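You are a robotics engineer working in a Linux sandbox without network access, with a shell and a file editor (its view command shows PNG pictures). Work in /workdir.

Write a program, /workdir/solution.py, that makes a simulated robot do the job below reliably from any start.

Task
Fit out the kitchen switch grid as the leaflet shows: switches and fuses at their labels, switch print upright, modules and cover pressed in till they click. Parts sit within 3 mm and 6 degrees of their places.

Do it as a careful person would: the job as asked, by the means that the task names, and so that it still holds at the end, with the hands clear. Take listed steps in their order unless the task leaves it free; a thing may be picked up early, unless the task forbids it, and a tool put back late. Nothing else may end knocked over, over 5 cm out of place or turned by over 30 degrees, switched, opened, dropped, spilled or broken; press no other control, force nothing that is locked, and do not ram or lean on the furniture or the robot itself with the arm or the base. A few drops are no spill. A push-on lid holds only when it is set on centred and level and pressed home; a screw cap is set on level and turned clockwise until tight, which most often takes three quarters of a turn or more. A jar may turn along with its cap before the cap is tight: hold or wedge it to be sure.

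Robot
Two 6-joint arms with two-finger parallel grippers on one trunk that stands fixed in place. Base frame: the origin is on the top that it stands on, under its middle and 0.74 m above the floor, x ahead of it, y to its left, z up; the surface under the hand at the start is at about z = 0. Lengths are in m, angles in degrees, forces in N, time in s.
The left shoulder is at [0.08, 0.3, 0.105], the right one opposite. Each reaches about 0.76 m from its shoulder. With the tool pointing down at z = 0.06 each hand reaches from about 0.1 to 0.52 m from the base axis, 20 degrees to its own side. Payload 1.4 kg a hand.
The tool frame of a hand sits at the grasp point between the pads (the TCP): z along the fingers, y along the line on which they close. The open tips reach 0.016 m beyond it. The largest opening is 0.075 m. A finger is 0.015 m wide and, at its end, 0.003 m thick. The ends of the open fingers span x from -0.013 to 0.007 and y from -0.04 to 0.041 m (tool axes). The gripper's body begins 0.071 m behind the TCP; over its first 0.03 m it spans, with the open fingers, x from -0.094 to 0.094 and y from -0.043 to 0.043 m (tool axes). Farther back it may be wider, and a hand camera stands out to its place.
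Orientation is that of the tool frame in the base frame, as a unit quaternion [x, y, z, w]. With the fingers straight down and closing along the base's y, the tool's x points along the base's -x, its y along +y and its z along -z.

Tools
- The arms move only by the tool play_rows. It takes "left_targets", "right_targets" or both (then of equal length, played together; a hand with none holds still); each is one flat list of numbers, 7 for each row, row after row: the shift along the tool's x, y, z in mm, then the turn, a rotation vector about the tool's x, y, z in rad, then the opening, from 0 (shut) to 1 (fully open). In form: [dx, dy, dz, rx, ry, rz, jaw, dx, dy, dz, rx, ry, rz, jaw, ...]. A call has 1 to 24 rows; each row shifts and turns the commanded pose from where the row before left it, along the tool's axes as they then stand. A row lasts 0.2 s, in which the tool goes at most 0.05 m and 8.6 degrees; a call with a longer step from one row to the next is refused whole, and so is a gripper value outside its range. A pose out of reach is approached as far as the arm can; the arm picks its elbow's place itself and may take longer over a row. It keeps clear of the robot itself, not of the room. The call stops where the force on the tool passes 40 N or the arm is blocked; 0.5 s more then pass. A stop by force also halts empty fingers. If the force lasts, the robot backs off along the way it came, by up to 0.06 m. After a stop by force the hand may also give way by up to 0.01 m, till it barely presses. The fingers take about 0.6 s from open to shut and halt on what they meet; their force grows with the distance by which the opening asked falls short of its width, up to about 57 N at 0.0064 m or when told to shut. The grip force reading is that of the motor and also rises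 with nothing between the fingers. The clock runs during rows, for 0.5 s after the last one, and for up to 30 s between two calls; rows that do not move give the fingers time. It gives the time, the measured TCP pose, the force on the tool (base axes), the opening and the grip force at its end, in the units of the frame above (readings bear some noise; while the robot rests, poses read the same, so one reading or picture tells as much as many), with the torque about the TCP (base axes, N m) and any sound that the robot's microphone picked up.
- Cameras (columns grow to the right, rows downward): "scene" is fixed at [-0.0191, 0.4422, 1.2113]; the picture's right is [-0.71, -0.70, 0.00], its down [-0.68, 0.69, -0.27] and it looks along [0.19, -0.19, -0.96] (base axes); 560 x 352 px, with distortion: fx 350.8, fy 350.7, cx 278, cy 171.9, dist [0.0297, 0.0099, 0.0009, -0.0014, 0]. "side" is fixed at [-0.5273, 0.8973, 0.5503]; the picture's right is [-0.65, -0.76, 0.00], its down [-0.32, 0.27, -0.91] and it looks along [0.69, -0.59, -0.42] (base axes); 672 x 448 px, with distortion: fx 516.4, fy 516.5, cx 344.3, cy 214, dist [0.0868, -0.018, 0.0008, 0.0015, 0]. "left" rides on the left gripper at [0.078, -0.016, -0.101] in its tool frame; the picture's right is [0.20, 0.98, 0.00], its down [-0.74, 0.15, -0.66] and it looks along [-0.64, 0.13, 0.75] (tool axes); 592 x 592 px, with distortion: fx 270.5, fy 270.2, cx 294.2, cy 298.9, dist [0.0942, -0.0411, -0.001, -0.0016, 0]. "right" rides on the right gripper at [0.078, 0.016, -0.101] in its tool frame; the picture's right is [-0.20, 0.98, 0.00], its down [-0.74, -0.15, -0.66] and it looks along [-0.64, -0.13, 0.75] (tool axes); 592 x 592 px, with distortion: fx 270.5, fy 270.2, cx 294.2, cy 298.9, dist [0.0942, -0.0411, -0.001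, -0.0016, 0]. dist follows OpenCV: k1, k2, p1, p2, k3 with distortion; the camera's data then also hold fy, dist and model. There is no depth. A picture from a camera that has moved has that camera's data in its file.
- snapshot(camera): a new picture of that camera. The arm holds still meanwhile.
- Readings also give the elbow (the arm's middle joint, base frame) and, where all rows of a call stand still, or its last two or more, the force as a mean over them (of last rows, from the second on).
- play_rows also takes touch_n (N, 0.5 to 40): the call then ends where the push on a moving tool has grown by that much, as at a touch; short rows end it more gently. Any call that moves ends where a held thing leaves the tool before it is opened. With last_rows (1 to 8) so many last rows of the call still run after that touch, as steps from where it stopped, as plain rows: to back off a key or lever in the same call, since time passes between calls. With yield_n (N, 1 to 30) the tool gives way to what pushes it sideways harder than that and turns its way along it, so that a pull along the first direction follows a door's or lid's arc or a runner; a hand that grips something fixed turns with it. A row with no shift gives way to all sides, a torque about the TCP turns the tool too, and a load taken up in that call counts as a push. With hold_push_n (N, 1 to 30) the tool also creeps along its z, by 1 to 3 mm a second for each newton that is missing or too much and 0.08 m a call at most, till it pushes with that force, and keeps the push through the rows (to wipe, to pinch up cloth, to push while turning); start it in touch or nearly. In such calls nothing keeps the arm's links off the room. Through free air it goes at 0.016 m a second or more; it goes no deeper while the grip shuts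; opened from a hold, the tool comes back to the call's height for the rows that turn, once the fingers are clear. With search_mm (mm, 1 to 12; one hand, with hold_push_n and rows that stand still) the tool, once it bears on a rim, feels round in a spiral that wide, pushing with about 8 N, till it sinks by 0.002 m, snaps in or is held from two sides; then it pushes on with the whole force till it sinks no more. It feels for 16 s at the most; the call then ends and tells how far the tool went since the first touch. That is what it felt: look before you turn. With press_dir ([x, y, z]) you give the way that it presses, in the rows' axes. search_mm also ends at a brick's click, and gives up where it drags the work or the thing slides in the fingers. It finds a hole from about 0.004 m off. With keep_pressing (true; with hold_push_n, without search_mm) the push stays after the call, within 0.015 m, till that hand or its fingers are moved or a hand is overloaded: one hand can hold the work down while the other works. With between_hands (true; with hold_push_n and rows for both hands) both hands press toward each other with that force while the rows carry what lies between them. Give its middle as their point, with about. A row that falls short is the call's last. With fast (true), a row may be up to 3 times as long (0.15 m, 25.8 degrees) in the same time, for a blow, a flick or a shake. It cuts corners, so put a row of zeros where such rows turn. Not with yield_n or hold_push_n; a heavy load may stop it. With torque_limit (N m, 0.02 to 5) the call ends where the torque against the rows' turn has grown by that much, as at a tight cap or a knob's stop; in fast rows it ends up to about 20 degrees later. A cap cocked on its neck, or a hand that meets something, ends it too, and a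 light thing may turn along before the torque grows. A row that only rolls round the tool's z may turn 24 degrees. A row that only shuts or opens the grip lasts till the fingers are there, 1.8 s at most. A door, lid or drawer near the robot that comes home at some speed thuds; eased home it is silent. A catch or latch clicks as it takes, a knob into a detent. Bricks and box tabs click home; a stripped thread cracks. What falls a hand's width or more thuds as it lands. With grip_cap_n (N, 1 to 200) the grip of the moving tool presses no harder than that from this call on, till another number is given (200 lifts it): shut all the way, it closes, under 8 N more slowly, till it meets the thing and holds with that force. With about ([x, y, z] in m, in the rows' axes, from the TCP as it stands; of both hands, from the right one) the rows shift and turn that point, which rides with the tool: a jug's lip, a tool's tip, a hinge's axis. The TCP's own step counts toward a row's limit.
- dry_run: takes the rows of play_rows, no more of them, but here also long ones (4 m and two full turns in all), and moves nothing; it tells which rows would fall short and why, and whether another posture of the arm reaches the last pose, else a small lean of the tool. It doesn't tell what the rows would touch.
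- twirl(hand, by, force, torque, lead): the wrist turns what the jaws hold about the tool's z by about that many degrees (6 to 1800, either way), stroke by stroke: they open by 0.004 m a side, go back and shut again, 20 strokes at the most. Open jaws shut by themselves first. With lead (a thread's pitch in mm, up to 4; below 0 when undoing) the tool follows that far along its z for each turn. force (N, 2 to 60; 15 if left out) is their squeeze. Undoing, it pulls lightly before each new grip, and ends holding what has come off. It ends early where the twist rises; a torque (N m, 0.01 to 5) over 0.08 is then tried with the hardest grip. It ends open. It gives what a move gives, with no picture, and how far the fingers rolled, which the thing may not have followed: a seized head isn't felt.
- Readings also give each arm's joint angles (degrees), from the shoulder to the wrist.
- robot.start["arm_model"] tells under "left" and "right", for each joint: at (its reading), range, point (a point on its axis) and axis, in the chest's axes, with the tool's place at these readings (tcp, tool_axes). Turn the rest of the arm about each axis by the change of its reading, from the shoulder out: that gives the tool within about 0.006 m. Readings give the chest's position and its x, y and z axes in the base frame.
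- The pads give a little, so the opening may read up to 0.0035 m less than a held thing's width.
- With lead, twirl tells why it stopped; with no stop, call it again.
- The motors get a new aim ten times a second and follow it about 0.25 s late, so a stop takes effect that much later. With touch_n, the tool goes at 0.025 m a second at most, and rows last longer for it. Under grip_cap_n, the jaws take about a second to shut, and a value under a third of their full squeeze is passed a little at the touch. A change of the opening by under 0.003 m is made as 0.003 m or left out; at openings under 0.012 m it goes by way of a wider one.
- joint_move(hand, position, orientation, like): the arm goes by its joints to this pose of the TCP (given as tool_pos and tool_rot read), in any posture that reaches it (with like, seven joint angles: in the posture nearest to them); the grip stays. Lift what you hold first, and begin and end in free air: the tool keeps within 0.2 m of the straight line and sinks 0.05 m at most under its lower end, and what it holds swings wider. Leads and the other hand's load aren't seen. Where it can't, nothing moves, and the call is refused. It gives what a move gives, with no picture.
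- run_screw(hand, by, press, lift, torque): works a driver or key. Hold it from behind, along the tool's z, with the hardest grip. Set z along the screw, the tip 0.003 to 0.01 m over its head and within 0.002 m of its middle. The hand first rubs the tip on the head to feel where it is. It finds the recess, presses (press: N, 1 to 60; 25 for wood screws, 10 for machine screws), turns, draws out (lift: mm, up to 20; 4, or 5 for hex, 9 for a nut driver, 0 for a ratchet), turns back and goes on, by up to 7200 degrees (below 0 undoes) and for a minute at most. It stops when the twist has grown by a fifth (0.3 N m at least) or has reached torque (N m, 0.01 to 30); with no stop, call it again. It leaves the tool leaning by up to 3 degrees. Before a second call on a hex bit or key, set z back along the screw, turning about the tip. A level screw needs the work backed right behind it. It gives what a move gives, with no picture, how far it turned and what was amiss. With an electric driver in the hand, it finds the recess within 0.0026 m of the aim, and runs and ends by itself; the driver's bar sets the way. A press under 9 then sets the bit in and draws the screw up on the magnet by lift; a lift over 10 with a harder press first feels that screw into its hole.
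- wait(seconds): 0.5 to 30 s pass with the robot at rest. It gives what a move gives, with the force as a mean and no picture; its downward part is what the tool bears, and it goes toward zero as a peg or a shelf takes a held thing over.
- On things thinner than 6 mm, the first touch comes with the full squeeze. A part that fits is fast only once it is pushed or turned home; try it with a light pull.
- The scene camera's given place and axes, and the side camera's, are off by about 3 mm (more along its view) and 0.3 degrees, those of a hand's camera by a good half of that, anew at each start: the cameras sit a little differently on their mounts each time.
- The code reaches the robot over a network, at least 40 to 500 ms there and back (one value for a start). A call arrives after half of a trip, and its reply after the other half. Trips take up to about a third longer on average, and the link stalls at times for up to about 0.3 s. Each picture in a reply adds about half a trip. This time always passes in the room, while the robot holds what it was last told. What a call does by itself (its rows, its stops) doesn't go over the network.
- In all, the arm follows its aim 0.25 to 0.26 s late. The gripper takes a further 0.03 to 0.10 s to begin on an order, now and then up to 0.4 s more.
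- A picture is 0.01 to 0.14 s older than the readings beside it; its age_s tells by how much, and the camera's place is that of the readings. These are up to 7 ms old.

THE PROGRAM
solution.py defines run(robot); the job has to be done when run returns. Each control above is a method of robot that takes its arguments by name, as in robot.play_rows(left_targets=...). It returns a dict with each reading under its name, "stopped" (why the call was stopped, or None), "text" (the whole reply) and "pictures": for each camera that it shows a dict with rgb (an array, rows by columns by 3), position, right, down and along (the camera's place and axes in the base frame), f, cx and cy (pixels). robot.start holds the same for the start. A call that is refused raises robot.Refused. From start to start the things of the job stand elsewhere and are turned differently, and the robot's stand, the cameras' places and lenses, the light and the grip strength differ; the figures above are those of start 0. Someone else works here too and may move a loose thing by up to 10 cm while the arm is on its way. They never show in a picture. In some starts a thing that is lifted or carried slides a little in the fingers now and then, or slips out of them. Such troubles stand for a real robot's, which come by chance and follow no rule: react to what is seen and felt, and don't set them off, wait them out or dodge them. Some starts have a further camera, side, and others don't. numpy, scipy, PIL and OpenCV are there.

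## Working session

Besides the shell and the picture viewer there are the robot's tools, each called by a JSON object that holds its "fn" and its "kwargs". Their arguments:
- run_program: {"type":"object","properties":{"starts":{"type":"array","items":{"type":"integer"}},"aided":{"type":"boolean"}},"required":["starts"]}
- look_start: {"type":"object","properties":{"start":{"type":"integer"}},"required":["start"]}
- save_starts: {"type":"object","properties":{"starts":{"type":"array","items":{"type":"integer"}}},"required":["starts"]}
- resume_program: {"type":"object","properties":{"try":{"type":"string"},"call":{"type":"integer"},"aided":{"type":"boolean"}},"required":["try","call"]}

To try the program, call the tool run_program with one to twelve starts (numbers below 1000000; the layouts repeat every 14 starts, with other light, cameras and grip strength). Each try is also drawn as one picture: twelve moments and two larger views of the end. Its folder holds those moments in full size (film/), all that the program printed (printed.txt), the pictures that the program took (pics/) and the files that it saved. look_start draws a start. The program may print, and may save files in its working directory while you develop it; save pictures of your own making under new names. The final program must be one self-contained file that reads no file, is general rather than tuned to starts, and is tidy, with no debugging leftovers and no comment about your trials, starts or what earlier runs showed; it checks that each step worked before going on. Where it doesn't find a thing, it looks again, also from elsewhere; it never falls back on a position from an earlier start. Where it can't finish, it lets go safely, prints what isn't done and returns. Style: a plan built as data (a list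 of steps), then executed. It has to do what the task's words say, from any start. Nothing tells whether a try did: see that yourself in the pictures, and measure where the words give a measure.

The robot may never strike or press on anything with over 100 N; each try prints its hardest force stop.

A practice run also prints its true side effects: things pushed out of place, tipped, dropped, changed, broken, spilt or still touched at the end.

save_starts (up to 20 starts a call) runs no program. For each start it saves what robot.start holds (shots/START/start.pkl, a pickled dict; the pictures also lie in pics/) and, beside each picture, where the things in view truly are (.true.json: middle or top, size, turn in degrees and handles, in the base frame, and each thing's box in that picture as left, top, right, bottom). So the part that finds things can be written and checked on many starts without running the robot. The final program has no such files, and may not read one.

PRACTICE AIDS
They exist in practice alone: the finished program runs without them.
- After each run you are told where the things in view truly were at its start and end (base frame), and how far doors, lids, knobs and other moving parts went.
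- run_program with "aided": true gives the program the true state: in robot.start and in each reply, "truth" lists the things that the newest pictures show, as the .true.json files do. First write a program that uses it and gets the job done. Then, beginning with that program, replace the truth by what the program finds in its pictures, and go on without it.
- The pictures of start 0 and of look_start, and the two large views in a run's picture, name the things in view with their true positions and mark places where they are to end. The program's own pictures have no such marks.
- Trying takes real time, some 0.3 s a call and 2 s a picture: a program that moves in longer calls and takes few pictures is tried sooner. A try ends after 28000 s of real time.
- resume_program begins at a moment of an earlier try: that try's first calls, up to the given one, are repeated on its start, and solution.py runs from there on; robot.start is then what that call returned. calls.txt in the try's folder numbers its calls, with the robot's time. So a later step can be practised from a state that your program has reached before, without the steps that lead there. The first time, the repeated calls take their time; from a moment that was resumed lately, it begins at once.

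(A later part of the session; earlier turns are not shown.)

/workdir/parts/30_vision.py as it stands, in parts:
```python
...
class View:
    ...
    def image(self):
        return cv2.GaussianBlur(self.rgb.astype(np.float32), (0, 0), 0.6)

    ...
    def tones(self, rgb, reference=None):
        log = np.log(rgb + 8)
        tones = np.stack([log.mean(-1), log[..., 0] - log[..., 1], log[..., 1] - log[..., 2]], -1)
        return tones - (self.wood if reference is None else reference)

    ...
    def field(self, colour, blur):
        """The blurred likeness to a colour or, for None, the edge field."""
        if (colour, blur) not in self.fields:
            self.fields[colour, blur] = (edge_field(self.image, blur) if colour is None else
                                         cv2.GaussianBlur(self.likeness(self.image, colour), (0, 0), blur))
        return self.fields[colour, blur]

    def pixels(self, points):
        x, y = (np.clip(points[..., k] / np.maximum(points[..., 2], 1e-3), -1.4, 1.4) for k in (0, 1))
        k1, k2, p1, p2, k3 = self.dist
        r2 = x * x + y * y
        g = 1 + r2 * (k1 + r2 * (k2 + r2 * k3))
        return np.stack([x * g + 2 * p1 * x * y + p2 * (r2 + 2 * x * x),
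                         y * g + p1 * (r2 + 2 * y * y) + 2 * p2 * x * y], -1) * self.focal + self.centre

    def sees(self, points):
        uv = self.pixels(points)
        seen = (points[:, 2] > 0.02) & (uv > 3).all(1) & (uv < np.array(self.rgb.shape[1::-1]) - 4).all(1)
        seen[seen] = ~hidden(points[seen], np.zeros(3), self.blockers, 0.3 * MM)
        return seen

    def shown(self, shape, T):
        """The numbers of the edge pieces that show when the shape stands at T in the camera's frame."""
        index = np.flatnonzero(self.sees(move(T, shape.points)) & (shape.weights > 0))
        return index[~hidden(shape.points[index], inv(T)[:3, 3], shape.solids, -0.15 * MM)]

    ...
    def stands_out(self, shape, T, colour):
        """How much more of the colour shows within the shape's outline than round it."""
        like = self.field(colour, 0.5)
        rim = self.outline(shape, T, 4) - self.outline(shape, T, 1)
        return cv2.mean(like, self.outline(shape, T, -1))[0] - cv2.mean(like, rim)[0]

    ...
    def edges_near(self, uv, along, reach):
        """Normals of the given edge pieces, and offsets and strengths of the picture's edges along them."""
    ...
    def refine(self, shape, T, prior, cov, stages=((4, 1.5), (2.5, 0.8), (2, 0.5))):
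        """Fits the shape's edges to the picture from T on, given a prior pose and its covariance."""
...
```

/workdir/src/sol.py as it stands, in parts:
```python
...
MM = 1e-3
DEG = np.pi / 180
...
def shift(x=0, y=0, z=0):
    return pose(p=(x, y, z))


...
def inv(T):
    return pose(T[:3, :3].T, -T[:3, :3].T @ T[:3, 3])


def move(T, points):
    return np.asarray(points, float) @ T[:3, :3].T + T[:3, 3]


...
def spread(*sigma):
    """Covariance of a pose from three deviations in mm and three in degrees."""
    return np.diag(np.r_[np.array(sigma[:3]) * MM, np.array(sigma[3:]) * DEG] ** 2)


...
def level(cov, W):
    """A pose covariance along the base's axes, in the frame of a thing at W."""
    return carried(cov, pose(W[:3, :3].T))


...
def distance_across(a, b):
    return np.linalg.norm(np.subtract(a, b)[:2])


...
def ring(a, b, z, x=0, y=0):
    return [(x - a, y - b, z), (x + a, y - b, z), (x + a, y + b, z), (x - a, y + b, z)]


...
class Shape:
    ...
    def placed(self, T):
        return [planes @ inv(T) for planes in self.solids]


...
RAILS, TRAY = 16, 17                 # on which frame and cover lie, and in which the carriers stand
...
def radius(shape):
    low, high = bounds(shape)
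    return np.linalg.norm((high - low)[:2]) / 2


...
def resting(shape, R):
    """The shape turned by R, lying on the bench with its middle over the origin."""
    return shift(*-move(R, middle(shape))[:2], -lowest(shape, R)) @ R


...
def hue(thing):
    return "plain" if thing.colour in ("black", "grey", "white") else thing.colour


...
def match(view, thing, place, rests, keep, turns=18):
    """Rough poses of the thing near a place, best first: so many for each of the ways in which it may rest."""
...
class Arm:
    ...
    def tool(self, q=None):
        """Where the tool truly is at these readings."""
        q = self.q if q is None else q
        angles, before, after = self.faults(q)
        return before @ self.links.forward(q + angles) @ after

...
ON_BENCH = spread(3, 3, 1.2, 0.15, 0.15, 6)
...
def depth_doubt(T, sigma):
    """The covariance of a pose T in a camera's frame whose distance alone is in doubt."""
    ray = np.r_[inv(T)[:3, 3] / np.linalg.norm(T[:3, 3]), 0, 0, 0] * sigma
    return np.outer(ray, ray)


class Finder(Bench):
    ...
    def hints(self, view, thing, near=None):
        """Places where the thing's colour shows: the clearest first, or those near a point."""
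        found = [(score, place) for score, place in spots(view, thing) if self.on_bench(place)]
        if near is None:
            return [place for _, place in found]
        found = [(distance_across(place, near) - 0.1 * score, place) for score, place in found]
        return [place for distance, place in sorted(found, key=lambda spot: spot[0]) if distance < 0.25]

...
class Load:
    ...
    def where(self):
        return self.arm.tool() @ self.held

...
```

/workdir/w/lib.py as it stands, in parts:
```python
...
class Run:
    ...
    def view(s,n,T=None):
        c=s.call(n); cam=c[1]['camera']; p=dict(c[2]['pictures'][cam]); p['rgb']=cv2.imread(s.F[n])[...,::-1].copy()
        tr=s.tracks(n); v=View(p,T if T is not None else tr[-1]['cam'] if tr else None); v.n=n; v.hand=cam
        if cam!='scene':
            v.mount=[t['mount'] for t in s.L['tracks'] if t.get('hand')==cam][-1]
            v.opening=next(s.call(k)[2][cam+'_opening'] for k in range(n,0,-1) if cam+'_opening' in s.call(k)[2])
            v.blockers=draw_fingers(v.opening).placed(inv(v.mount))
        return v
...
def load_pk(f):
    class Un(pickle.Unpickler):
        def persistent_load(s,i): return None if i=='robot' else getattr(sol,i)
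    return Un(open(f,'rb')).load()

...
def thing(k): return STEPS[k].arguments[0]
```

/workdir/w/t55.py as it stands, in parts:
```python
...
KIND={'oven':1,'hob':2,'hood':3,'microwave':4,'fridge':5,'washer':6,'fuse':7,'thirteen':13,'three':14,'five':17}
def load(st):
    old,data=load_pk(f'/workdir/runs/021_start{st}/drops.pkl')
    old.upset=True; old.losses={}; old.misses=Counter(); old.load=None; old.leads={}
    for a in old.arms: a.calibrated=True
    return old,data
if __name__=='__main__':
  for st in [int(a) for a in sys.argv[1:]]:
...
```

View /workdir/w/a.png

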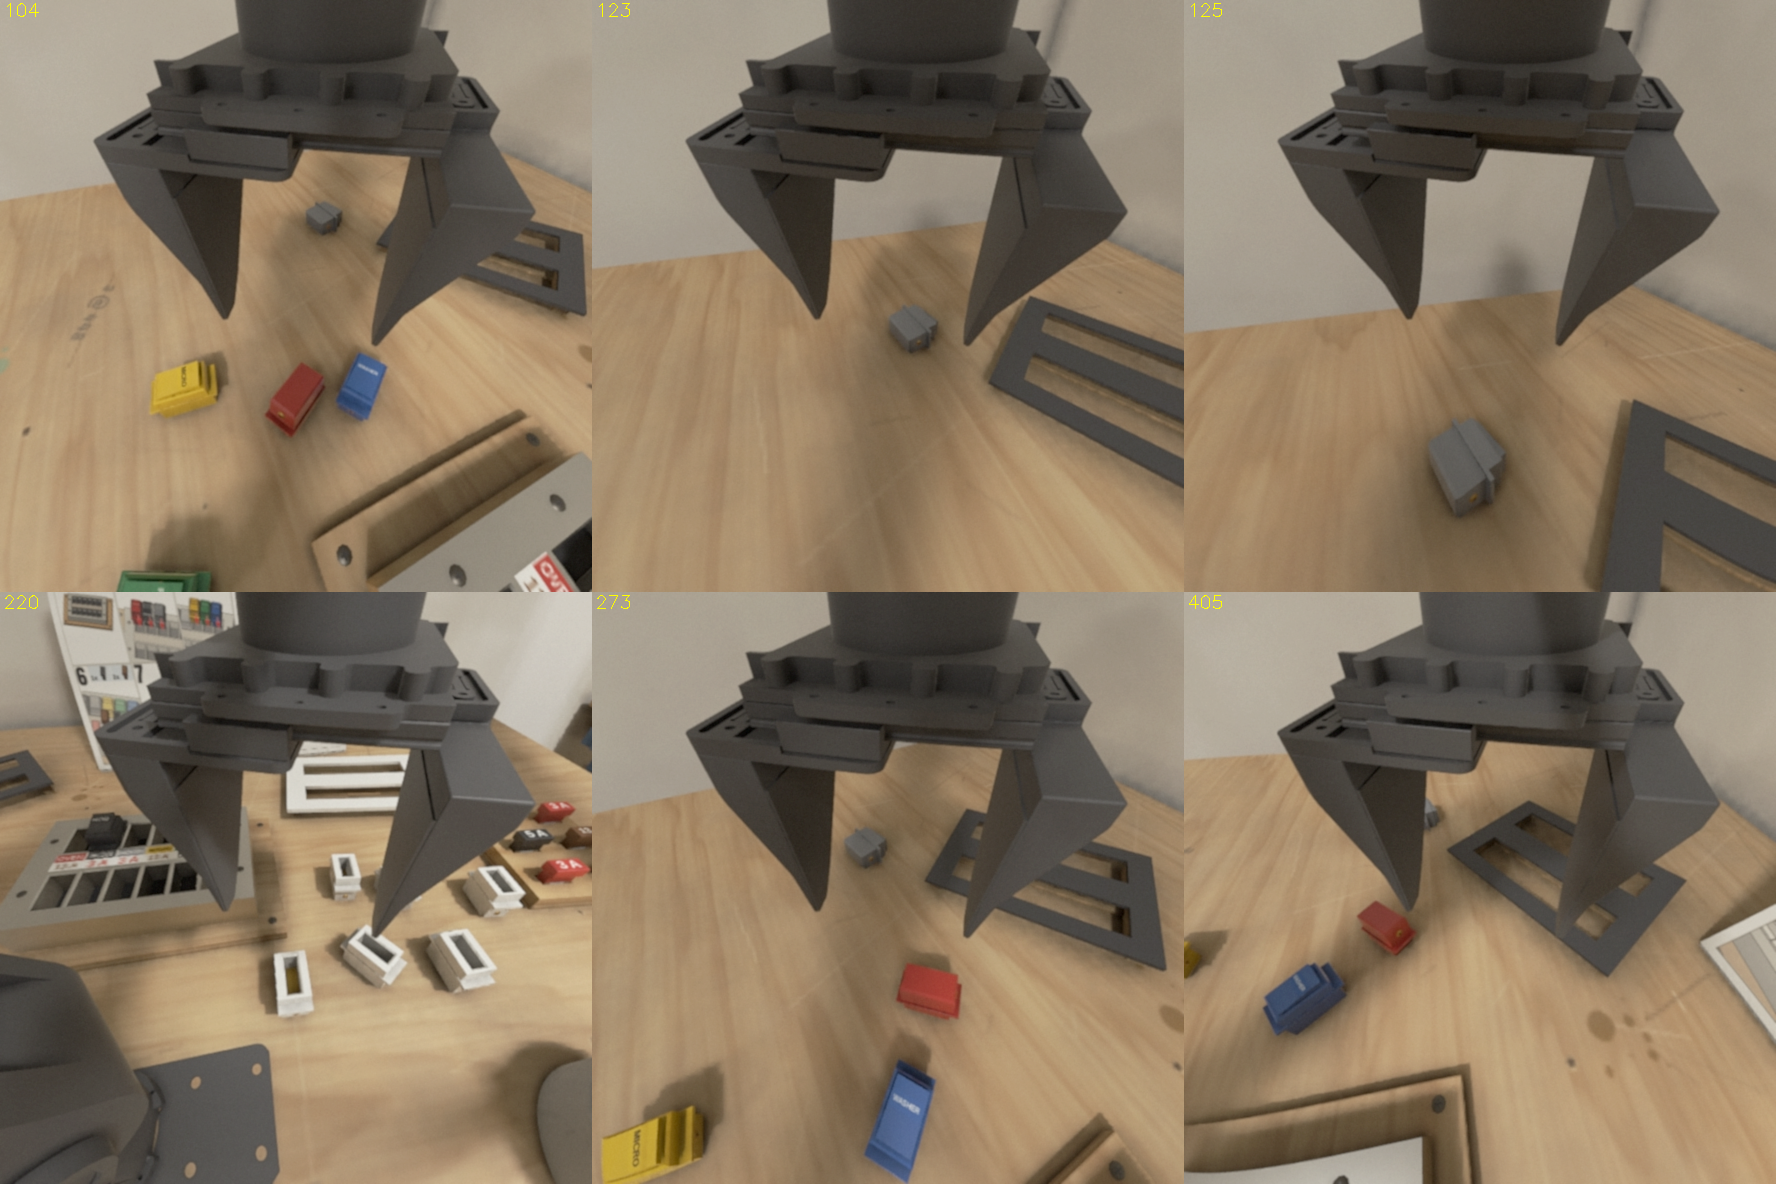

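```bash
cd /workdir/w && cat > t60.py <<'EOF'
from lib import *
from t55 import load,KIND
for st in (5,8):
    job,data=load(st)
    for k,place,n,views,truth in data:
        print(st,k,thing(k).name if k<21 else k,place[:2],[v.n for v in views],[(t['name'][:9],np.round(t['centre'],3).tolist(),t['tilt'],t['yaw'],t['foot_top_z']) for t in truth if t['tilt']>3 and np.linalg.norm(np.array(t['centre'])[:2]-place[:2])<0.1])
EOF
python t60.py; tail -30 ../runs/023_start26/printed.txt | cut -c1-200;  grep -n -E "sighted|second|askew|TROUBLE|=== step|relay|set down" ../runs/023_start20/log.txt | cut -c1-150 | head -150
```

```text
5 1 oven switch [0.27 0.54] [35, 37, 40] [('oven swit', [0.227, 0.466, 0.012], 84, -172.0, [-0.002, 0.027])]
5 13 13 A fuse carrier [ 0.23 -0.11] [57, 59, 62] [('thirteen ', [0.221, -0.1, 0.025], 81, 152.0, [0.015, 0.035])]
5 7 fuse module [ 0.25 -0.  ] [78, 80, 83] []
5 2 hob switch [0.13 0.48] [106, 108, 111] [('oven swit', [0.227, 0.466, 0.012], 84, -172.0, [-0.002, 0.027]), ('hob switc', [0.147, 0.55, 0.012], 84, -170.0, [-0.002, 0.027]), ('fridge sw', [0.188, 0.564, 0.012], 84, -94.0, [-0.002, 0.027])]
5 14 3 A fuse carrier [ 0.15 -0.08] [129, 131, 134] [('thirteen ', [0.221, -0.1, 0.025], 81, 152.0, [0.015, 0.035])]
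5 8 fuse module [ 0.13 -0.  ] [151, 153, 156] []
5 17 5 A fuse carrier [ 0.19 -0.1 ] [176, 178, 181] [('thirteen ', [0.221, -0.099, 0.025], 81, 152.0, [0.015, 0.035])]
5 9 fuse module [0.21 0.07] [198, 200, 203] []
5 15 3 A fuse carrier [ 0.15 -0.08] [220, 222, 225] [('three amp', [0.188, -0.071, 0.025], 81, -112.0, [0.015, 0.035]), ('thirteen ', [0.221, -0.099, 0.025], 81, 152.0, [0.015, 0.035]), ('fuse modu', [0.054, -0.069, 0.022], 77, 91.0, [-0.004, 0.048])]
5 10 fuse module [0.06 0.1 ] [292, 294, 297] [('fuse modu', [-0.025, 0.128, 0.012], 84, 81.0, [-0.002, 0.026])]
8 1 oven switch [0.31 0.05] [33, 35, 38] []
8 13 13 A fuse carrier [ 0.25 -0.67] [56, 58, 61] [('thirteen ', [0.242, -0.663, 0.027], 25, -178.0, [0.007, 0.047])]
8 7 fuse module [ 0.27 -0.53] [77, 79, 82] [('five amp ', [0.238, -0.606, 0.024], 12, -178.0, [0.007, 0.04])]
8 2 hob switch [ 0.16 -0.05] [102, 104, 107] []
8 14 3 A fuse carrier [ 0.2  -0.61] [130, 132, 135] [('thirteen ', [0.242, -0.663, 0.027], 25, -178.0, [0.007, 0.047])]
8 8 fuse module [ 0.2  -0.54] [152, 154, 157] [('fuse modu', [0.195, -0.555, 0.012], 84, -26.0, [-0.002, 0.026])]
8 17 5 A fuse carrier [ 0.25 -0.61] [180, 182, 185] [('thirteen ', [0.242, -0.663, 0.027], 25, -178.0, [0.007, 0.047]), ('fuse modu', [0.195, -0.555, 0.012], 84, -26.0, [-0.002, 0.026])]
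8 9 fuse module [ 0.19 -0.46] [203, 205, 208] [('fuse modu', [0.195, -0.555, 0.012], 84, -26.0, [-0.002, 0.026])]
8 15 3 A fuse carrier [ 0.29 -0.66] [224, 226, 229] [('thirteen ', [0.242, -0.663, 0.027], 25, -178.0, [0.007, 0.047])]
8 5 fridge switch [0.16 0.12] [248, 250, 253] [('oven swit', [0.206, 0.126, 0.012], 84, 1.0, [-0.002, 0.027])]
8 10 fuse module [ 0.13 -0.48] [270, 272, 275] [('fuse modu', [0.224, -0.488, 0.012], 84, 132.0, [-0.002, 0.026])]
8 16 13 A fuse carrier [ 0.21 -0.67] [290, 292, 295] [('thirteen ', [0.242, -0.663, 0.027], 25, -178.0, [0.007, 0.047])]
8 18 13 A fuse carrier [ 0.28 -0.73] [313, 315, 318] [('thirteen ', [0.273, -0.711, 0.007], 81, 88.0, [-0.003, 0.017]), ('three amp', [0.309, -0.767, 0.007], 81, 33.0, [-0.003, 0.017])]
8 19 locking frame [0.48 0.08] [337, 339, 342] []
8 21 21 [ 0.42 -0.53] [357, 359, 362] []
Could not yet fit the oven switch: dropped for practice
Could not yet fit the hood switch: dropped for practice
Could not yet fit the oven switch: there is no way to bring the oven switch within reach
/workdir/src/sol.py:487: RuntimeWarning: invalid value encountered in scalar divide
  return Fit(T, info, matched @ weights / weights.sum())
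Could not yet fit the hood switch: the hood switch is not to be seen
Could not yet fit the oven switch: there is no way to bring the oven switch within reach
Could not yet fit the hood switch: there is no way to bring the hood switch within reach
Could not yet fit the oven switch: the oven switch is not to be seen
Could not yet fit the hood switch: there is no way to bring the hood switch within reach
Could not yet fit the oven switch: the oven switch is not to be seen
Could not yet fit the hood switch: there is no way to bring the hood switch within reach
Could not yet fit the oven switch: the oven switch is not to be seen
Could not yet fit the hood switch: there is no way to bring the hood switch within reach
Could not yet fit the oven switch: the oven switch is no longer where it was
Could not yet fit the hood switch: there is no way to bring the hood switch within reach
Could not yet fit the oven switch: the oven switch is not to be seen
Could not yet fit the hood switch: the jaws did not close on the hood switch
Not done: fit the oven switch; fit the hood switch; fit the microwave switch; fit the fridge switch; fit the washer switch; fit the oven's fuse module; fit the hob's fuse module; fit the hood's fuse m
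1:[0] === step 0 t 0 real 0 find the grid
9:[16] === step 1 t 35.8 real 43 fit the oven switch
10:[16]   sighted 5 oven switch [305.58  57.27  18.38] 0 0.5016
11:[19]   sighted 19 oven switch [304.38  58.69  20.56] 0 0.5166
19:[32] TROUBLE dropped for practice
21:[34] === step 2 t 62.1 real 75 fit the hob switch
22:[34]   sighted 9 hob switch [124.48 -80.63  18.03] 0 0.5812
23:[36]   sighted 36 hob switch [124.97 -83.79  19.21] 0 0.6002
24:[36]   sighted 36 hob switch [124.96 -83.77  19.13] 0 0.5995
25:[38]   askew 0.5099 [-2.3   0.68  0.11 -0.86  1.68  0.22]
26:[38]   second 38 0.4763 -0.412 [-1.66  1.    0.19 -0.   -0.   -0.01]
48:[66] === step 3 t 107.7 real 146 fit the hood switch
49:[66]   sighted 19 hood switch [260.66 163.87  18.74] 0 0.4996
50:[68]   sighted 68 hood switch [256.91 167.58  19.51] 0 0.4336
51:[68]   sighted 68 hood switch [256.87 167.51  19.62] 0 0.4353
52:[70]   askew 0.5295 [-0.83 -0.99  0.78 -0.12  1.54  0.31]
53:[70]   second 70 0.5044 0.7414 [-0.13 -0.92 -0.11 -0.    0.    0.16]
60:[87] TROUBLE dropped for practice
62:[90] === step 1 t 143.0 real 190 fit the oven switch
63:[93]   sighted 93 oven switch [279.85 122.62  21.09] 0 0.3098
64:[95]   sighted 70 oven switch [286.21 132.32  19.79] 0 0.321
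65:[95]   sighted 95 oven switch [278.62 116.43  22.5 ] 78 0.416
66:[95]   sighted 93 oven switch [279.64 116.76  20.69] 78 0.4695
67:[95]   sighted 70 oven switch [288.09 134.61  17.81] 78 0.415
68:[97]   sighted 97 oven switch [279.46 116.67  22.16] 78 0.4112
69:[99]   sighted 99 oven switch [280.3  123.95  17.77] 0 0.3008
70:[101]   sighted 101 oven switch [278.41 116.69  22.4 ] 78 0.4154
71:[101]   sighted 99 oven switch [279.29 117.11  20.65] 78 0.4807
72:[110]   sighted 110 oven switch [278.61 126.56  21.66] 0 0.4087
73:[112]   sighted 112 oven switch [279.32 116.6   21.64] 78 0.4149
74:[112]   sighted 110 oven switch [279.15 115.25  22.93] 78 0.548
75:[115]   sighted 115 oven switch [ 160.83 -597.51    9.93] 173 0.4343
76:[135]   sighted 135 oven switch [281.7  114.87  20.06] 78 0.4376
83:[159] TROUBLE the oven switch is not to be seen
85:[161] === step 3 t 317.3 real 405 fit the hood switch
86:[163]   sighted 70 hood switch [256.17 167.26  19.44] 0 0.5289
87:[163]   sighted 163 hood switch [238.88 199.85  13.2 ] 84 0.4648
88:[163]   sighted 163 hood switch [238.87 199.86  13.19] 84 0.4649
89:[165]   askew 0.5077 [-0.25 -0.15  0.4  -0.5   2.54 -0.8 ]
90:[165]   second 165 0.4712 0.3102 [-0.91 -0.06  0.91 -0.48  0.   -0.05]
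92:[168] relay 15.3856 ('left', 80, 0.038200000000000005, array([0.29, 0.05, 0.01]), array([-0.7, -0.7,  0.1]))
98:[191] set down [-2.1   0.25 -0.72  0.13 -0.03  0.12] [ 1.1 -0.8  2.7]
99:[197]   sighted 197 hood switch [279.77  40.    12.37] 84 0.4174
100:[197]   sighted 165 hood switch [238.54 199.99  13.54] 84 0.4954
101:[199]   sighted 199 hood switch [280.03  39.11  12.16] 84 0.4258
102:[207]   sighted 207 hood switch [ 222.81 -387.73   16.97] 173 0.4771
103:[207]   sighted 207 hood switch [ 152.68 -354.39   12.82] 173 0.5755
104:[207]   sighted 207 hood switch [ 222.84 -387.76   16.84] 173 0.4756
105:[210]   askew 0.5244 [  3.3    1.05   2.71   2.96 -13.08  -3.58]
106:[210]   second 210 0.5244 -3.4534 [  3.3    1.05   2.71   2.96 -13.08  -3.58]
108:[214] relay 15.0093 ('right', -30, 0.038200000000000005, array([ 0.22, -0.44,  0.01]), array([0.99, 0.  , 0.1 ]))
109:[217] relay 17.1162 ('right', -30, 0.038200000000000005, array([ 0.2 , -0.44,  0.01]), array([0.99, 0.  , 0.1 ]))
110:[219] relay 17.5253 ('right', -30, 0.038200000000000005, array([ 0.42, -0.32,  0.01]), array([0.  , 0.99, 0.1 ]))
114:[233] TROUBLE the jaws did not close on the hood switch
116:[235] === step 1 t 501.4 real 671 fit the oven switch
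117:[238]   sighted 238 oven switch [277.92 126.34  20.47] 0 0.4417
118:[240]   sighted 240 oven switch [278.23 123.5   23.85] 0 0.3832
119:[240]   sighted 240 oven switch [278.22 119.95  19.39] 78 0.4913
120:[242]   askew 0.4397 [ 2.65 -0.    1.08 -0.99  0.12 -0.62]
121:[242]   second 242 0.4421 -1.2488 [ 1.83 -2.86  2.55  0.    0.25 -0.05]
123:[242] relay 3.477 ('left', 60, 0.0234, array([0.2 , 0.04, 0.  ]), array([0., 0., 1.]))
129:[260] set down [ 1.65  4.25  1.67  1.08 -0.48 -0.12] [-1.3  0.3  4.1]
130:[265]   sighted 265 oven switch [207.21  30.47  19.99] 0 0.454
131:[265]   sighted 265 oven switch [207.16  30.47  20.13] 0 0.4563
132:[267]   askew 0.4391 [ 1.3  -0.32 -1.57  1.18 -1.05  1.05]
133:[267]   second 267 0.4281 -1.953 [ 1.46 -0.7  -0.59  0.    0.    1.16]
176:[340] === step 3 t 644.0 real 863 fit the hood switch
177:[344]   sighted 344 hood switch [ 152.12 -352.43   24.35] 173 0.5458
178:[346]   sighted 267 hood switch [281.29  39.25  10.97] 84 0.3996
179:[348]   sighted 348 hood switch [280.33  39.03  10.87] 84 0.4608
180:[348]   sighted 348 hood switch [280.26  38.95  11.04] 84 0.4593
181:[350]   askew 0.4389 [ 0.2  -1.54  0.31 -0.17 -0.15 -0.01]
182:[350]   second 350 0.4392 -1.1126 [-1.29 -1.37  0.5  -0.15  0.    0.02]
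184:[350] relay 3.777 ('left', 60, 0.0344, array([0.2 , 0.04, 0.  ]), array([0., 0., 1.]))
190:[376] set down [ 4.49  3.66  1.3   0.4  -1.07  0.53] [-0.5  2.5  6.2]
191:[381]   sighted 381 hood switch [203.68  34.77  20.91] 0 0.4343
192:[381]   sighted 381 hood switch [203.51  34.94  21.51] 0 0.4348
193:[383]   askew 0.4094 [-0.21 -1.05 -0.39 -1.05 -1.42  0.67]
194:[383]   second 383 0.3906 0.9527 [-0.86 -0.55 -1.51 -0.   -0.    0.73]
214:[416] === step 4 t 808.8 real 1086 fit the microwave switch
215:[416]   sighted 383 microwave switch [192.47  99.9   18.76] 0 0.4836
216:[419]   sighted 419 microwave switch [191.57  98.5   20.11] 0 0.5363
217:[419]   sighted 419 microwave switch [191.53  98.47  20.19] 0 0.5362
218:[421]   askew 0.5096 [-0.47  0.15  0.9   0.22  1.14 -0.34]
219:[421]   second 421 0.4937 1.0088 [-0.15 -0.08 -0.71  0.    0.   -0.27]
241:[455] === step 5 t 862.4 real 1159 fit the fridge switch
242:[455]   sighted 421 fridge switch [121.83  64.18  19.85] 0 0.5281
243:[457]   sighted 457 fridge switch [123.12  63.92  19.25] 0 0.5387
244:[457]   sighted 457 fridge switch [123.13  63.94  19.2 ] 0 0.5401
245:[459]   askew 0.5183 [ 0.38 -1.28  0.67 -0.29  0.38  0.07]
246:[459]   second 459 0.5175 1.0988 [ 0.65 -0.82  0.15 -0.   -0.   -0.11]
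253:[473] TROUBLE dropped for practice
255:[476] === step 6 t 893.1 real 1196 fit the washer switch
256:[476]   sighted 383 washer switch [291.45 -16.32  18.53] 0 0.3135
257:[479]   sighted 479 washer switch [291.69 -14.9   19.43] 0 0.5736
258:[479]   sighted 479 washer switch [291.75 -14.84  19.28] 0 0.5714
259:[481]   askew 0.5068 [ 1.14 -0.94 -0.29 -0.83  0.38  0.04]
260:[481]   second 481 0.4989 1.0602 [ 1.48 -0.14 -0.03 -0.   -0.   -0.04]
281:[504] === step 5 t 935.6 real 1254 fit the fridge switch
282:[506]   sighted 506 fridge switch [233.3  123.72  18.49] 0 0.5145
283:[508]   sighted 508 fridge switch [232.1  123.76  18.41] 0 0.542
284:[508]   sighted 508 fridge switch [232.14 123.82  18.24] 0 0.541
285:[510]   askew 0.5081 [ 0.28  0.21  2.21 -0.37 -1.01  0.41]
286:[510]   second 510 0.5077 -0.3777 [ 0.36  0.75  0.99 -0.    0.    0.37]
307:[542] === step 7 t 990.7 real 1331 fit the oven's fuse module
308:[542]   sighted 346 fuse module [ 151.09 -351.77   17.63] 0 0.6142
309:[542]   sighted 346 fuse module [ 215.88 -384.96   16.38] 0 0.5483
310:[542]   sighted 346 fuse module [ 140.73 -430.09   17.99] 0 0.6401
311:[542]   sighted 346 fuse module [ 136.91 -488.26   17.49] 0 0.6274
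312:[542]   sighted 346 fuse module [ 287.42 -453.01   16.22] 0 0.5752
313:[544]   sighted 544 fuse module [ 151.6  -351.35   17.55] 0 0.6085
314:[544]   sighted 544 fuse module [ 216.61 -384.57   15.98] 0 0.552
315:[544]   sighted 544 fuse module [ 141.35 -429.63   17.57] 0 0.638
316:[544]   sighted 544 fuse module [ 137.55 -487.7    17.1 ] 0 0.6216
317:[544]   sighted 544 fuse module [ 287.34 -451.9    16.79] 0 0.5603
318:[544]   sighted 544 fuse module [ 151.58 -351.35   17.62] 0 0.6075
319:[547]   askew 0.5963 [-0.37 -0.31  0.4  -0.22  0.84  1.16]
320:[547]   second 547 0.5867 0.6444 [-0.13 -0.2  -0.55 -0.    0.    1.06]
322:[564] relay 6.2684 ('right', -20, 0.042, array([ 0.32, -0.38,  0.  ]), array([0., 0., 1.]))
328:[580] set down [ 0.48  1.28  2.29  0.58 -0.2   0.23] [0.5 0.3 9.5]
329:[586]   sighted 586 fuse module [ 317.79 -378.62   18.82] 0 0.6128
330:[586]   sighted 586 fuse module [ 286.44 -451.43   17.78] 0 0.6445
331:[586]   sighted 586 fuse module [ 215.66 -383.37   18.74] 0 0.7373
332:[586]   sighted 586 fuse module [ 317.68 -378.56   19.17] 0 0.6121
333:[589]   askew 0.5526 [ 0.11 -0.58  0.7  -0.08 -0.45  0.3 ]
334:[589]   second 589 0.5529 2.1225 [ 0.03 -0.45 -1.82  0.   -0.    0.35]
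353:[615] === step 8 t 1097.3 real 1478 fit the hob's fuse module
354:[615]   sighted 589 fuse module [ 317.96 -379.61   18.51] 0 0.5556
355:[615]   sighted 589 fuse module [ 215.93 -384.43   18.85] 0 0.6059
356:[615]   sighted 589 fuse module [ 286.84 -451.94   18.09] 0 0.6691
357:[618]   sighted 618 fuse module [ 286.36 -450.71   18.17] 0 0.6214
358:[618]   sighted 618 fuse module [ 205.53 -512.68   17.89] 0 0.6765
359:[618]   sighted 618 fuse module [ 286.3  -450.66   18.39] 0 0.6197
360:[621]   askew 0.5556 [ 0.04 -0.04  0.48 -0.49  0.56  0.29]
361:[621]   second 621 0.5493 1.4033 [ 0.29  0.26 -1.17 -0.    0.    0.21]
368:[634] TROUBLE dropped for practice
370:[636] === step 9 t 1137.9 real 1523 fit the hood's fuse module
371:[638]   sighted 638 fuse module [ 205.82 -512.79   17.28] 0 0.6841
372:[638]   sighted 638 fuse module [ 137.55 -487.28   17.31] 0 0.6628
373:[640]   sighted 640 fuse module [ 206.75 -512.01   17.81] 0 0.6509
374:[640]   sighted 640 fuse module [ 138.95 -486.62   17.56] 0 0.6769
375:[640]   sighted 640 fuse module [ 206.72 -511.94   18.03] 0 0.6508
376:[643]   askew 0.5678 [-0.    0.01 -0.48  0.63  0.73 -0.04]
377:[643]   second 643 0.5596 0.3228 [ 0.35 -0.27 -0.81  0.    0.   -0.04]
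400:[674] === step 10 t 1200.4 real 1607 fit the microwave's fuse module
401:[674]   sighted 643 fuse module [ 206.57 -512.25   16.88] 0 0.5631
402:[674]   sighted 643 fuse module [ 142.08 -428.8    17.15] 0 0.6029
403:[674]   sighted 643 fuse module [ 138.36 -486.73   17.39] 0 0.5818
404:[674]   sighted 643 fuse module [ 216.68 -382.45   17.15] 0 0.5492
405:[677]   sighted 677 fuse module [ 138.25 -486.58   17.08] 0 0.6539
```

```bash
cd /workdir/w && grep -n -E "sighted|second|askew|TROUBLE|=== step|relay|set down" ../runs/023_start20/log.txt | cut -c1-150 | sed -n '150,290p' | grep -v "fuse module \["; ls ../runs/023_start20/ | tr '\n' ' '
```

```text
409:[680]   askew 0.6066 [-0.42  0.76  0.34  0.69  1.09  0.05]
410:[680]   second 680 0.594 0.2778 [ 0.06  0.48 -0.08  0.    0.   -0.07]
429:[707] === step 11 t 1261.9 real 1686 fit the fridge's fuse module
435:[713]   askew 0.5832 [-0.57 -2.61  3.3  -1.82  2.52  0.1 ]
436:[713]   second 713 0.5648 0.4054 [ 0.25 -0.46 -0.34  0.    0.   -0.18]
457:[741] === step 12 t 1319.7 real 1762 fit the washer's fuse module
462:[746]   askew 0.5729 [-1.34 -0.17  1.25  0.51  0.79  1.58]
463:[746]   second 746 0.5616 1.1545 [-1.03 -0.37  0.    0.    0.    1.66]
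482:[768] === step 8 t 1370.5 real 1828 fit the hob's fuse module
543:[772]   askew 0.5239 [-0.01  0.97 -0.39  0.47  0.81 -0.59]
544:[772]   second 772 0.5162 -1.7957 [ 2.25  0.81 -0.17  0.25 -0.    0.03]
546:[772] relay 2.8957 ('right', -50, 0.0344, array([ 0.32, -0.4 ,  0.  ]), array([0., 0., 1.]))
553:[785] TROUBLE stopped in row 1 (right hand): the force on the tool passed its limit at 40 N (the readings are from after the stop); the commanded 
556:[789] === step 8 t 1446.6 real 1958 fit the hob's fuse module
558:[795] set down [-2.84 -2.33  4.1   0.23  1.33  0.73] [ 1.1 -2.5  9.8]
561:[804]   askew 0.5923 [-0.21 -0.56  1.15 -1.78  0.75  0.07]
562:[804]   second 804 0.5845 1.2584 [ 0.07  0.38 -0.26  0.    0.   -0.35]
590:[842] === step 13 t 1527.9 real 2069 fit the oven's 13 A fuse carrier
592:[842]   sighted 801 13 A fuse carrier [ 244.21 -575.92   22.5 ] 0 0.5249
594:[845]   sighted 845 13 A fuse carrier [ 246.22 -577.91   15.65] 0 0.5514
596:[845]   sighted 845 13 A fuse carrier [ 204.94 -636.28   22.68] 0 0.6057
598:[845]   sighted 845 13 A fuse carrier [ 158.53 -641.4    21.59] 0 0.6061
600:[845]   sighted 845 13 A fuse carrier [ 246.1  -577.41   16.96] 0 0.5601
601:[847]   askew 0.5502 [-1.59 -0.6   3.47  2.59  9.4   0.63]
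602:[847]   second 847 0.5196 8.9987 [ 1.33 -2.36  6.95 -0.    0.    0.76]
609:[860] TROUBLE dropped for practice
611:[862] === step 14 t 1560.8 real 2104 fit the hob's 3 A fuse carrier
613:[862]   sighted 847 3 A fuse carrier [ 154.28 -584.46   23.19] 0 0.7696
615:[862]   sighted 847 3 A fuse carrier [ 250.68 -633.39   21.82] 0 0.5816
618:[864]   sighted 864 3 A fuse carrier [ 251.27 -632.2    22.23] 0 0.5974
621:[864]   sighted 864 3 A fuse carrier [ 250.95 -631.68   23.2 ] 0 0.5883
622:[866]   askew 0.6259 [-3.12  1.75 -1.71  3.28  6.16 -1.59]
623:[866]   second 866 0.6259 6.715 [-3.12  1.75 -1.71  3.28  6.16 -1.59]
678:[928] TROUBLE the 3 A fuse carrier does not go in
681:[931] === step 14 t 1641.3 real 2231 fit the hob's 3 A fuse carrier
738:[1010] TROUBLE the 3 A fuse carrier does not go in
741:[1013] === step 14 t 1724.7 real 2367 fit the hob's 3 A fuse carrier
742:[1013] relay 1.2157 ('right', 0, 0.031, array([ 0.26, -0.5 ,  0.  ]), array([0., 0., 1.]))
744:[1019] set down [-0.88 -2.54  1.69 -0.66  0.14  0.01] [-0.9 -0.2  8.1]
746:[1025]   sighted 1025 3 A fuse carrier [ 152.17 -585.05   21.68] 0 0.5562
749:[1027]   sighted 1027 3 A fuse carrier [ 154.39 -587.18   14.48] 0 0.5302
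752:[1027]   sighted 1027 3 A fuse carrier [ 153.15 -582.52   29.01] 0 0.5711
753:[1029]   askew 0.6107 [ 0.49 -2.9   8.51  0.16  2.01  0.1 ]
754:[1029]   second 1029 0.5928 7.6137 [ 1.1  -2.92  8.12 -0.    0.    0.06]
773:[1052] === step 15 t 1799.0 real 2467 fit the hood's 3 A fuse carrier
775:[1052]   sighted 1029 3 A fuse carrier [ 152.93 -584.54   22.71] 0 0.6031
778:[1052]   sighted 866 3 A fuse carrier [ 153.79 -582.61   17.12] 0 0.6549
780:[1052]   sighted 866 3 A fuse carrier [ 250.56 -633.02   21.8 ] 0 0.5433
783:[1052]   sighted 845 3 A fuse carrier [ 250.03 -633.18   22.26] 0 0.6149
786:[1052]   sighted 845 3 A fuse carrier [ 151.04 -587.62   15.97] 0 0.5549
788:[1052]   sighted 801 3 A fuse carrier [ 249.63 -634.55   21.98] 0 0.5666
790:[1052]   sighted 770 3 A fuse carrier [ 250.47 -633.57   21.83] 0 0.5827
793:[1052]   sighted 743 3 A fuse carrier [ 152.85 -586.28   22.54] 0 0.5546
796:[1052]   sighted 713 3 A fuse carrier [ 250.14 -635.18   22.25] 0 0.4958
798:[1052]   sighted 713 3 A fuse carrier [ 152.62 -585.08   22.71] 0 0.5533
801:[1052]   sighted 710 3 A fuse carrier [ 152.72 -585.17   22.71] 0 0.6067
803:[1052]   sighted 680 3 A fuse carrier [ 153.75 -585.12   22.35] 0 0.5354
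806:[1052]   sighted 680 3 A fuse carrier [ 251.19 -634.75   22.02] 0 0.5088
808:[1052]   sighted 677 3 A fuse carrier [ 152.88 -585.03   22.37] 0 0.6341
811:[1052]   sighted 643 3 A fuse carrier [ 154.89 -586.48   15.64] 0 0.5552
813:[1052]   sighted 643 3 A fuse carrier [ 251.02 -634.45   21.82] 0 0.5611
816:[1052]   sighted 640 3 A fuse carrier [ 154.2  -584.42   22.52] 0 0.6144
819:[1052]   sighted 640 3 A fuse carrier [ 250.85 -634.13   22.12] 0 0.494
821:[1052]   sighted 638 3 A fuse carrier [ 153.25 -585.66   21.42] 0 0.5947
824:[1052]   sighted 638 3 A fuse carrier [ 250.56 -634.22   22.03] 0 0.5874
826:[1052]   sighted 618 3 A fuse carrier [ 152.84 -584.66   22.08] 0 0.5965
calls.txt ck00_0.pkl ck01_16.pkl ck01_235.pkl ck01_90.pkl ck02_34.pkl ck03_161.pkl ck03_340.pkl ck03_66.pkl ck04_416.pkl ck05_455.pkl ck05_504.pkl ck06_476.pkl ck07_542.pkl ck08_615.pkl ck08_768.pkl ck08_789.pkl ck09_636.pkl ck10_674.pkl ck11_707.pkl ck12_741.pkl ck13_1103.pkl ck13_842.pkl ck14_1013.pkl ck14_862.pkl ck14_931.pkl ck15_1052.pkl ck16_1133.pkl ck17_1172.pkl ck17_1211.pkl ck18_1192.pkl ck18_1272.pkl ck19_1352.pkl ck19_1373.pkl ck20_1440.pkl film film.png log.pkl log.txt pics printed.txt solution.py 
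```

```bash
cd /workdir/w && cat > fset.py <<'EOF'
from lib import *
import t55
# (run,start) -> list of (step k of thing, x,y, tilt, first view n, last view n)
INST={(21,5):[(1,227,466,84,35,999),(13,221,-100,81,57,999),(2,147,550,84,106,999),(5,188,564,84,106,999),(14,188,-71,81,220,999),(7,54,-69,78,220,999),(7,-25,128,84,292,999)],
(21,8):[(7,195,-555,84,152,999),(1,206,126,84,248,999),(7,224,-488,84,270,999),(13,273,-711,81,313,999),(14,309,-767,81,313,999)],
(23,26):[(1,199,501,173,100,255),(3,335,716,84,100,999),(1,300,537,173,275,700)],
(23,20):[(1,279,117,78,90,243),(3,239,200,84,90,170),(3,280,39,84,195,352)]}
def job_of(r,st):
    if r==21: return t55.load(st)[0]
    f=max(glob.glob(f'/workdir/runs/{r:03d}_start{st}/ck*.pkl'),key=lambda f:int(f.split('_')[-1][:-4])); return load_pk(f)[0]
def cases(limit=7,far=0.13):
    for (r,st),L in INST.items():
        job=job_of(r,st)
        for v in job.views: v.T=v.arm.tool(v.q)@v.arm.camera
        for k,x,y,tilt,a,b in L:
            p=np.array([x,y,15])*MM
            vs=[v for v in job.views if a<=v.n<=b and distance_across(v.place,p)<far and v.sees(move(inv(v.T),move(shift(*p),ring(.02,.02,0)))).all()]
            seen=[]
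            for v in vs:
                if all(np.abs(v.q-u.q).max()>5*DEG for u in seen) and len(seen)<limit: seen.append(v); yield job,r,st,k,p,tilt,v
EOF
cat > t61.py <<'EOF'
from fset import *
import time
def normals(view,shape,T,uv):
    rays=np.c_[cv2.undistortPoints(((uv-view.centre)/view.focal)[:,None].astype(np.float64),np.eye(3),np.array(view.dist,float))[:,0],np.ones(len(uv))]
    depth=np.full(len(uv),np.inf); N=np.zeros((len(uv),3))
    for planes in shape.placed(T):
        toward=rays@planes[:,:3].T; t=-planes[:,3]/np.where(toward==0,1e-9,toward)
        enter=np.where(toward<0,t,-np.inf); leave=np.where(toward>0,t,np.inf).min(1); e=enter.max(1)
        hit=(e<leave)&(e<depth); depth[hit]=e[hit]; N[hit]=planes[enter.argmax(1)[hit],:3]
    return np.isfinite(depth),N
def feats(view,th,T,centre_uv,half):
    sh=th.form.shape; idx=view.shown(sh,T); pts,st=sh.points[idx],sh.steps[idx]
    uv=view.pixels(move(T,pts)); along=view.pixels(move(T,pts+st/2))-view.pixels(move(T,pts-st/2))
    n,off,s=view.edges_near(uv,along,2); m=(s*np.exp(-.5*(off/.7)**2)).max(1); L=np.linalg.norm(along,axis=1)*np.minimum(sh.weights[idx],1)
    g=np.stack(np.meshgrid(*[np.arange(c-half,c+half+1) for c in centre_uv]),-1).reshape(-1,2); g=g[((g>=0)&(g<592)).all(1)]
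    inside,N=normals(view,sh,T,g.astype(float)); like=view.field(hue(th),0.5)[g[:,1],g[:,0]]; tone=view.tones(view.image[g[:,1],g[:,0]])[:,0]
    Nl=(N[inside]@T[:3,:3]); lab=np.abs(Nl).argmax(1)*2+(Nl[np.arange(len(Nl)),np.abs(Nl).argmax(1)]>0)
    t=tone[inside]; res=np.zeros(len(t))
    for l in np.unique(lab): res[lab==l]=t[lab==l]-np.median(t[lab==l])
    good=like[inside]/(1+(res/0.12)**2)
    return dict(esum=(m*L).sum(),elen=L.sum(),area=inside.sum(),sil=(like[inside]-.5).sum(),rend=good.sum(),out=view.stands_out(sh,T,hue(th)),bright=np.median(t),b80=np.percentile(t,80))
if __name__=='__main__':
  out=[]; part=int(sys.argv[1])
  for i,(job,r,st,k,p,tilt,v) in enumerate(cases()):
    if i%2!=part: continue
    th=thing(k); sh=th.form.shape; t0=time.time()
    hs=[h for h in job.hints(v,th,p) if distance_across(h,p)<0.03]
    place=hs[0] if hs else p
    rests=[shift(z=h*MM)@resting(sh,R) for h in (0,TRAY) for R in [np.eye(4),*th.form.tumbles]]
    H=[]; c=v.pixels(move(inv(v.T),p[None]))[0].round().astype(int); size=radius(sh)*270/move(inv(v.T),p)[2]
    for f in match(v,th,place,rests,4):
        T=inv(v.T)@f.W; fit=v.refine(sh,T,T,level(ON_BENCH+spread(0,0,2,1,1,0),f.W)+depth_doubt(T,0.008))
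        if fit.score<0.1: continue
        H.append(dict(feats(v,th,fit.T,c,int(1.9*size)),T=fit.T,W=v.T@fit.T,W0=f.W,score=fit.score,m=f.score,col=f.colour,size=size))
    out.append(dict(r=r,st=st,k=k,p=p,tilt=tilt,n=v.n,hint=bool(hs),H=H,i=i)); print(i,r,st,k,v.n,bool(hs),len(H),round(time.time()-t0,1),flush=True)
  pickle.dump(out,open(f't61_{part}.pkl','wb'))
EOF
export OMP_NUM_THREADS=1; python t61.py 0 > o0.txt 2>&1 & python t61.py 1 > o1.txt 2>&1; wait; cat o0.txt o1.txt | sort -n | tr '\n' ';'
```

```text
0 21 5 1 37 True 48 1.8;1 21 5 1 40 True 48 1.8;2 21 5 1 92 True 48 1.8;3 21 5 1 111 True 48 1.6;4 21 5 1 229 True 48 2.0;5 21 5 1 265 True 48 1.7;6 21 5 13 57 True 48 1.2;7 21 5 13 59 True 48 1.1;8 21 5 13 62 True 48 1.1;9 21 5 13 80 True 48 1.2;10 21 5 13 83 True 48 1.2;11 21 5 13 85 True 48 1.2;12 21 5 13 114 True 48 1.2;13 21 5 2 106 True 48 1.5;14 21 5 2 111 True 48 1.6;15 21 5 2 229 True 48 1.7;16 21 5 2 265 True 48 1.6;17 21 5 5 106 True 48 1.5;18 21 5 5 108 True 48 1.7;19 21 5 5 229 True 48 1.6;20 21 5 5 265 True 48 1.5;21 21 5 14 220 True 48 1.2;22 21 5 14 222 True 48 1.1;23 21 5 14 225 True 48 1.1;24 21 5 14 262 True 48 1.1;25 21 5 7 225 True 48 1.8;26 21 5 7 262 True 48 2.0;27 21 5 7 292 True 48 2.0;28 21 5 7 297 True 48 1.6;29 21 8 7 152 True 48 1.8;30 21 8 7 154 True 48 1.9;31 21 8 7 157 True 48 1.9;32 21 8 7 160 True 48 1.9;33 21 8 7 166 True 48 2.3;34 21 8 7 182 True 48 2.2;35 21 8 7 185 True 48 1.9;36 21 8 1 248 True 48 1.7;37 21 8 1 250 True 48 1.8;38 21 8 1 253 True 48 1.5;39 21 8 7 270 True 48 1.8;40 21 8 7 272 True 48 1.6;41 21 8 7 275 True 48 2.3;42 21 8 13 313 True 48 1.1;43 21 8 13 315 True 48 1.1;44 21 8 13 318 False 48 1.0;45 21 8 14 313 True 48 1.3;46 21 8 14 315 True 48 1.1;47 21 8 14 318 True 48 1.1;48 23 26 1 104 True 48 1.6;49 23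 26 1 107 True 48 1.6;50 23 26 1 111 True 48 1.8;51 23 26 3 123 True 48 1.6;52 23 26 3 125 True 42 1.8;53 23 26 3 155 True 48 1.9;54 23 26 3 195 True 48 1.6;55 23 26 3 197 True 47 1.8;56 23 26 3 215 True 48 1.8;57 23 26 3 403 True 48 1.7;58 23 26 1 275 True 48 1.7;59 23 26 1 286 True 47 2.0;60 23 26 1 321 True 48 1.7;61 23 26 1 369 True 48 1.7;62 23 26 1 453 True 48 1.6;63 23 26 1 461 True 48 1.6;64 23 26 1 463 True 48 1.6;65 23 20 1 93 True 48 1.7;66 23 20 1 95 True 48 2.0;67 23 20 1 171 True 48 1.8;68 23 20 1 201 True 48 1.5;69 23 20 1 238 True 48 1.6;70 23 20 1 240 True 48 2.0;71 23 20 1 242 True 48 1.6;72 23 20 3 95 True 48 1.9;73 23 20 3 122 True 48 1.9;74 23 20 3 163 True 48 2.0;75 23 20 3 165 True 48 1.8;76 23 20 3 197 True 48 1.7;77 23 20 3 238 True 48 2.1;78 23 20 3 242 True 48 1.9;79 23 20 3 244 True 48 1.8;80 23 20 3 265 True 48 1.6;81 23 20 3 348 True 48 1.9;82 23 20 3 350 True 48 1.8;
```

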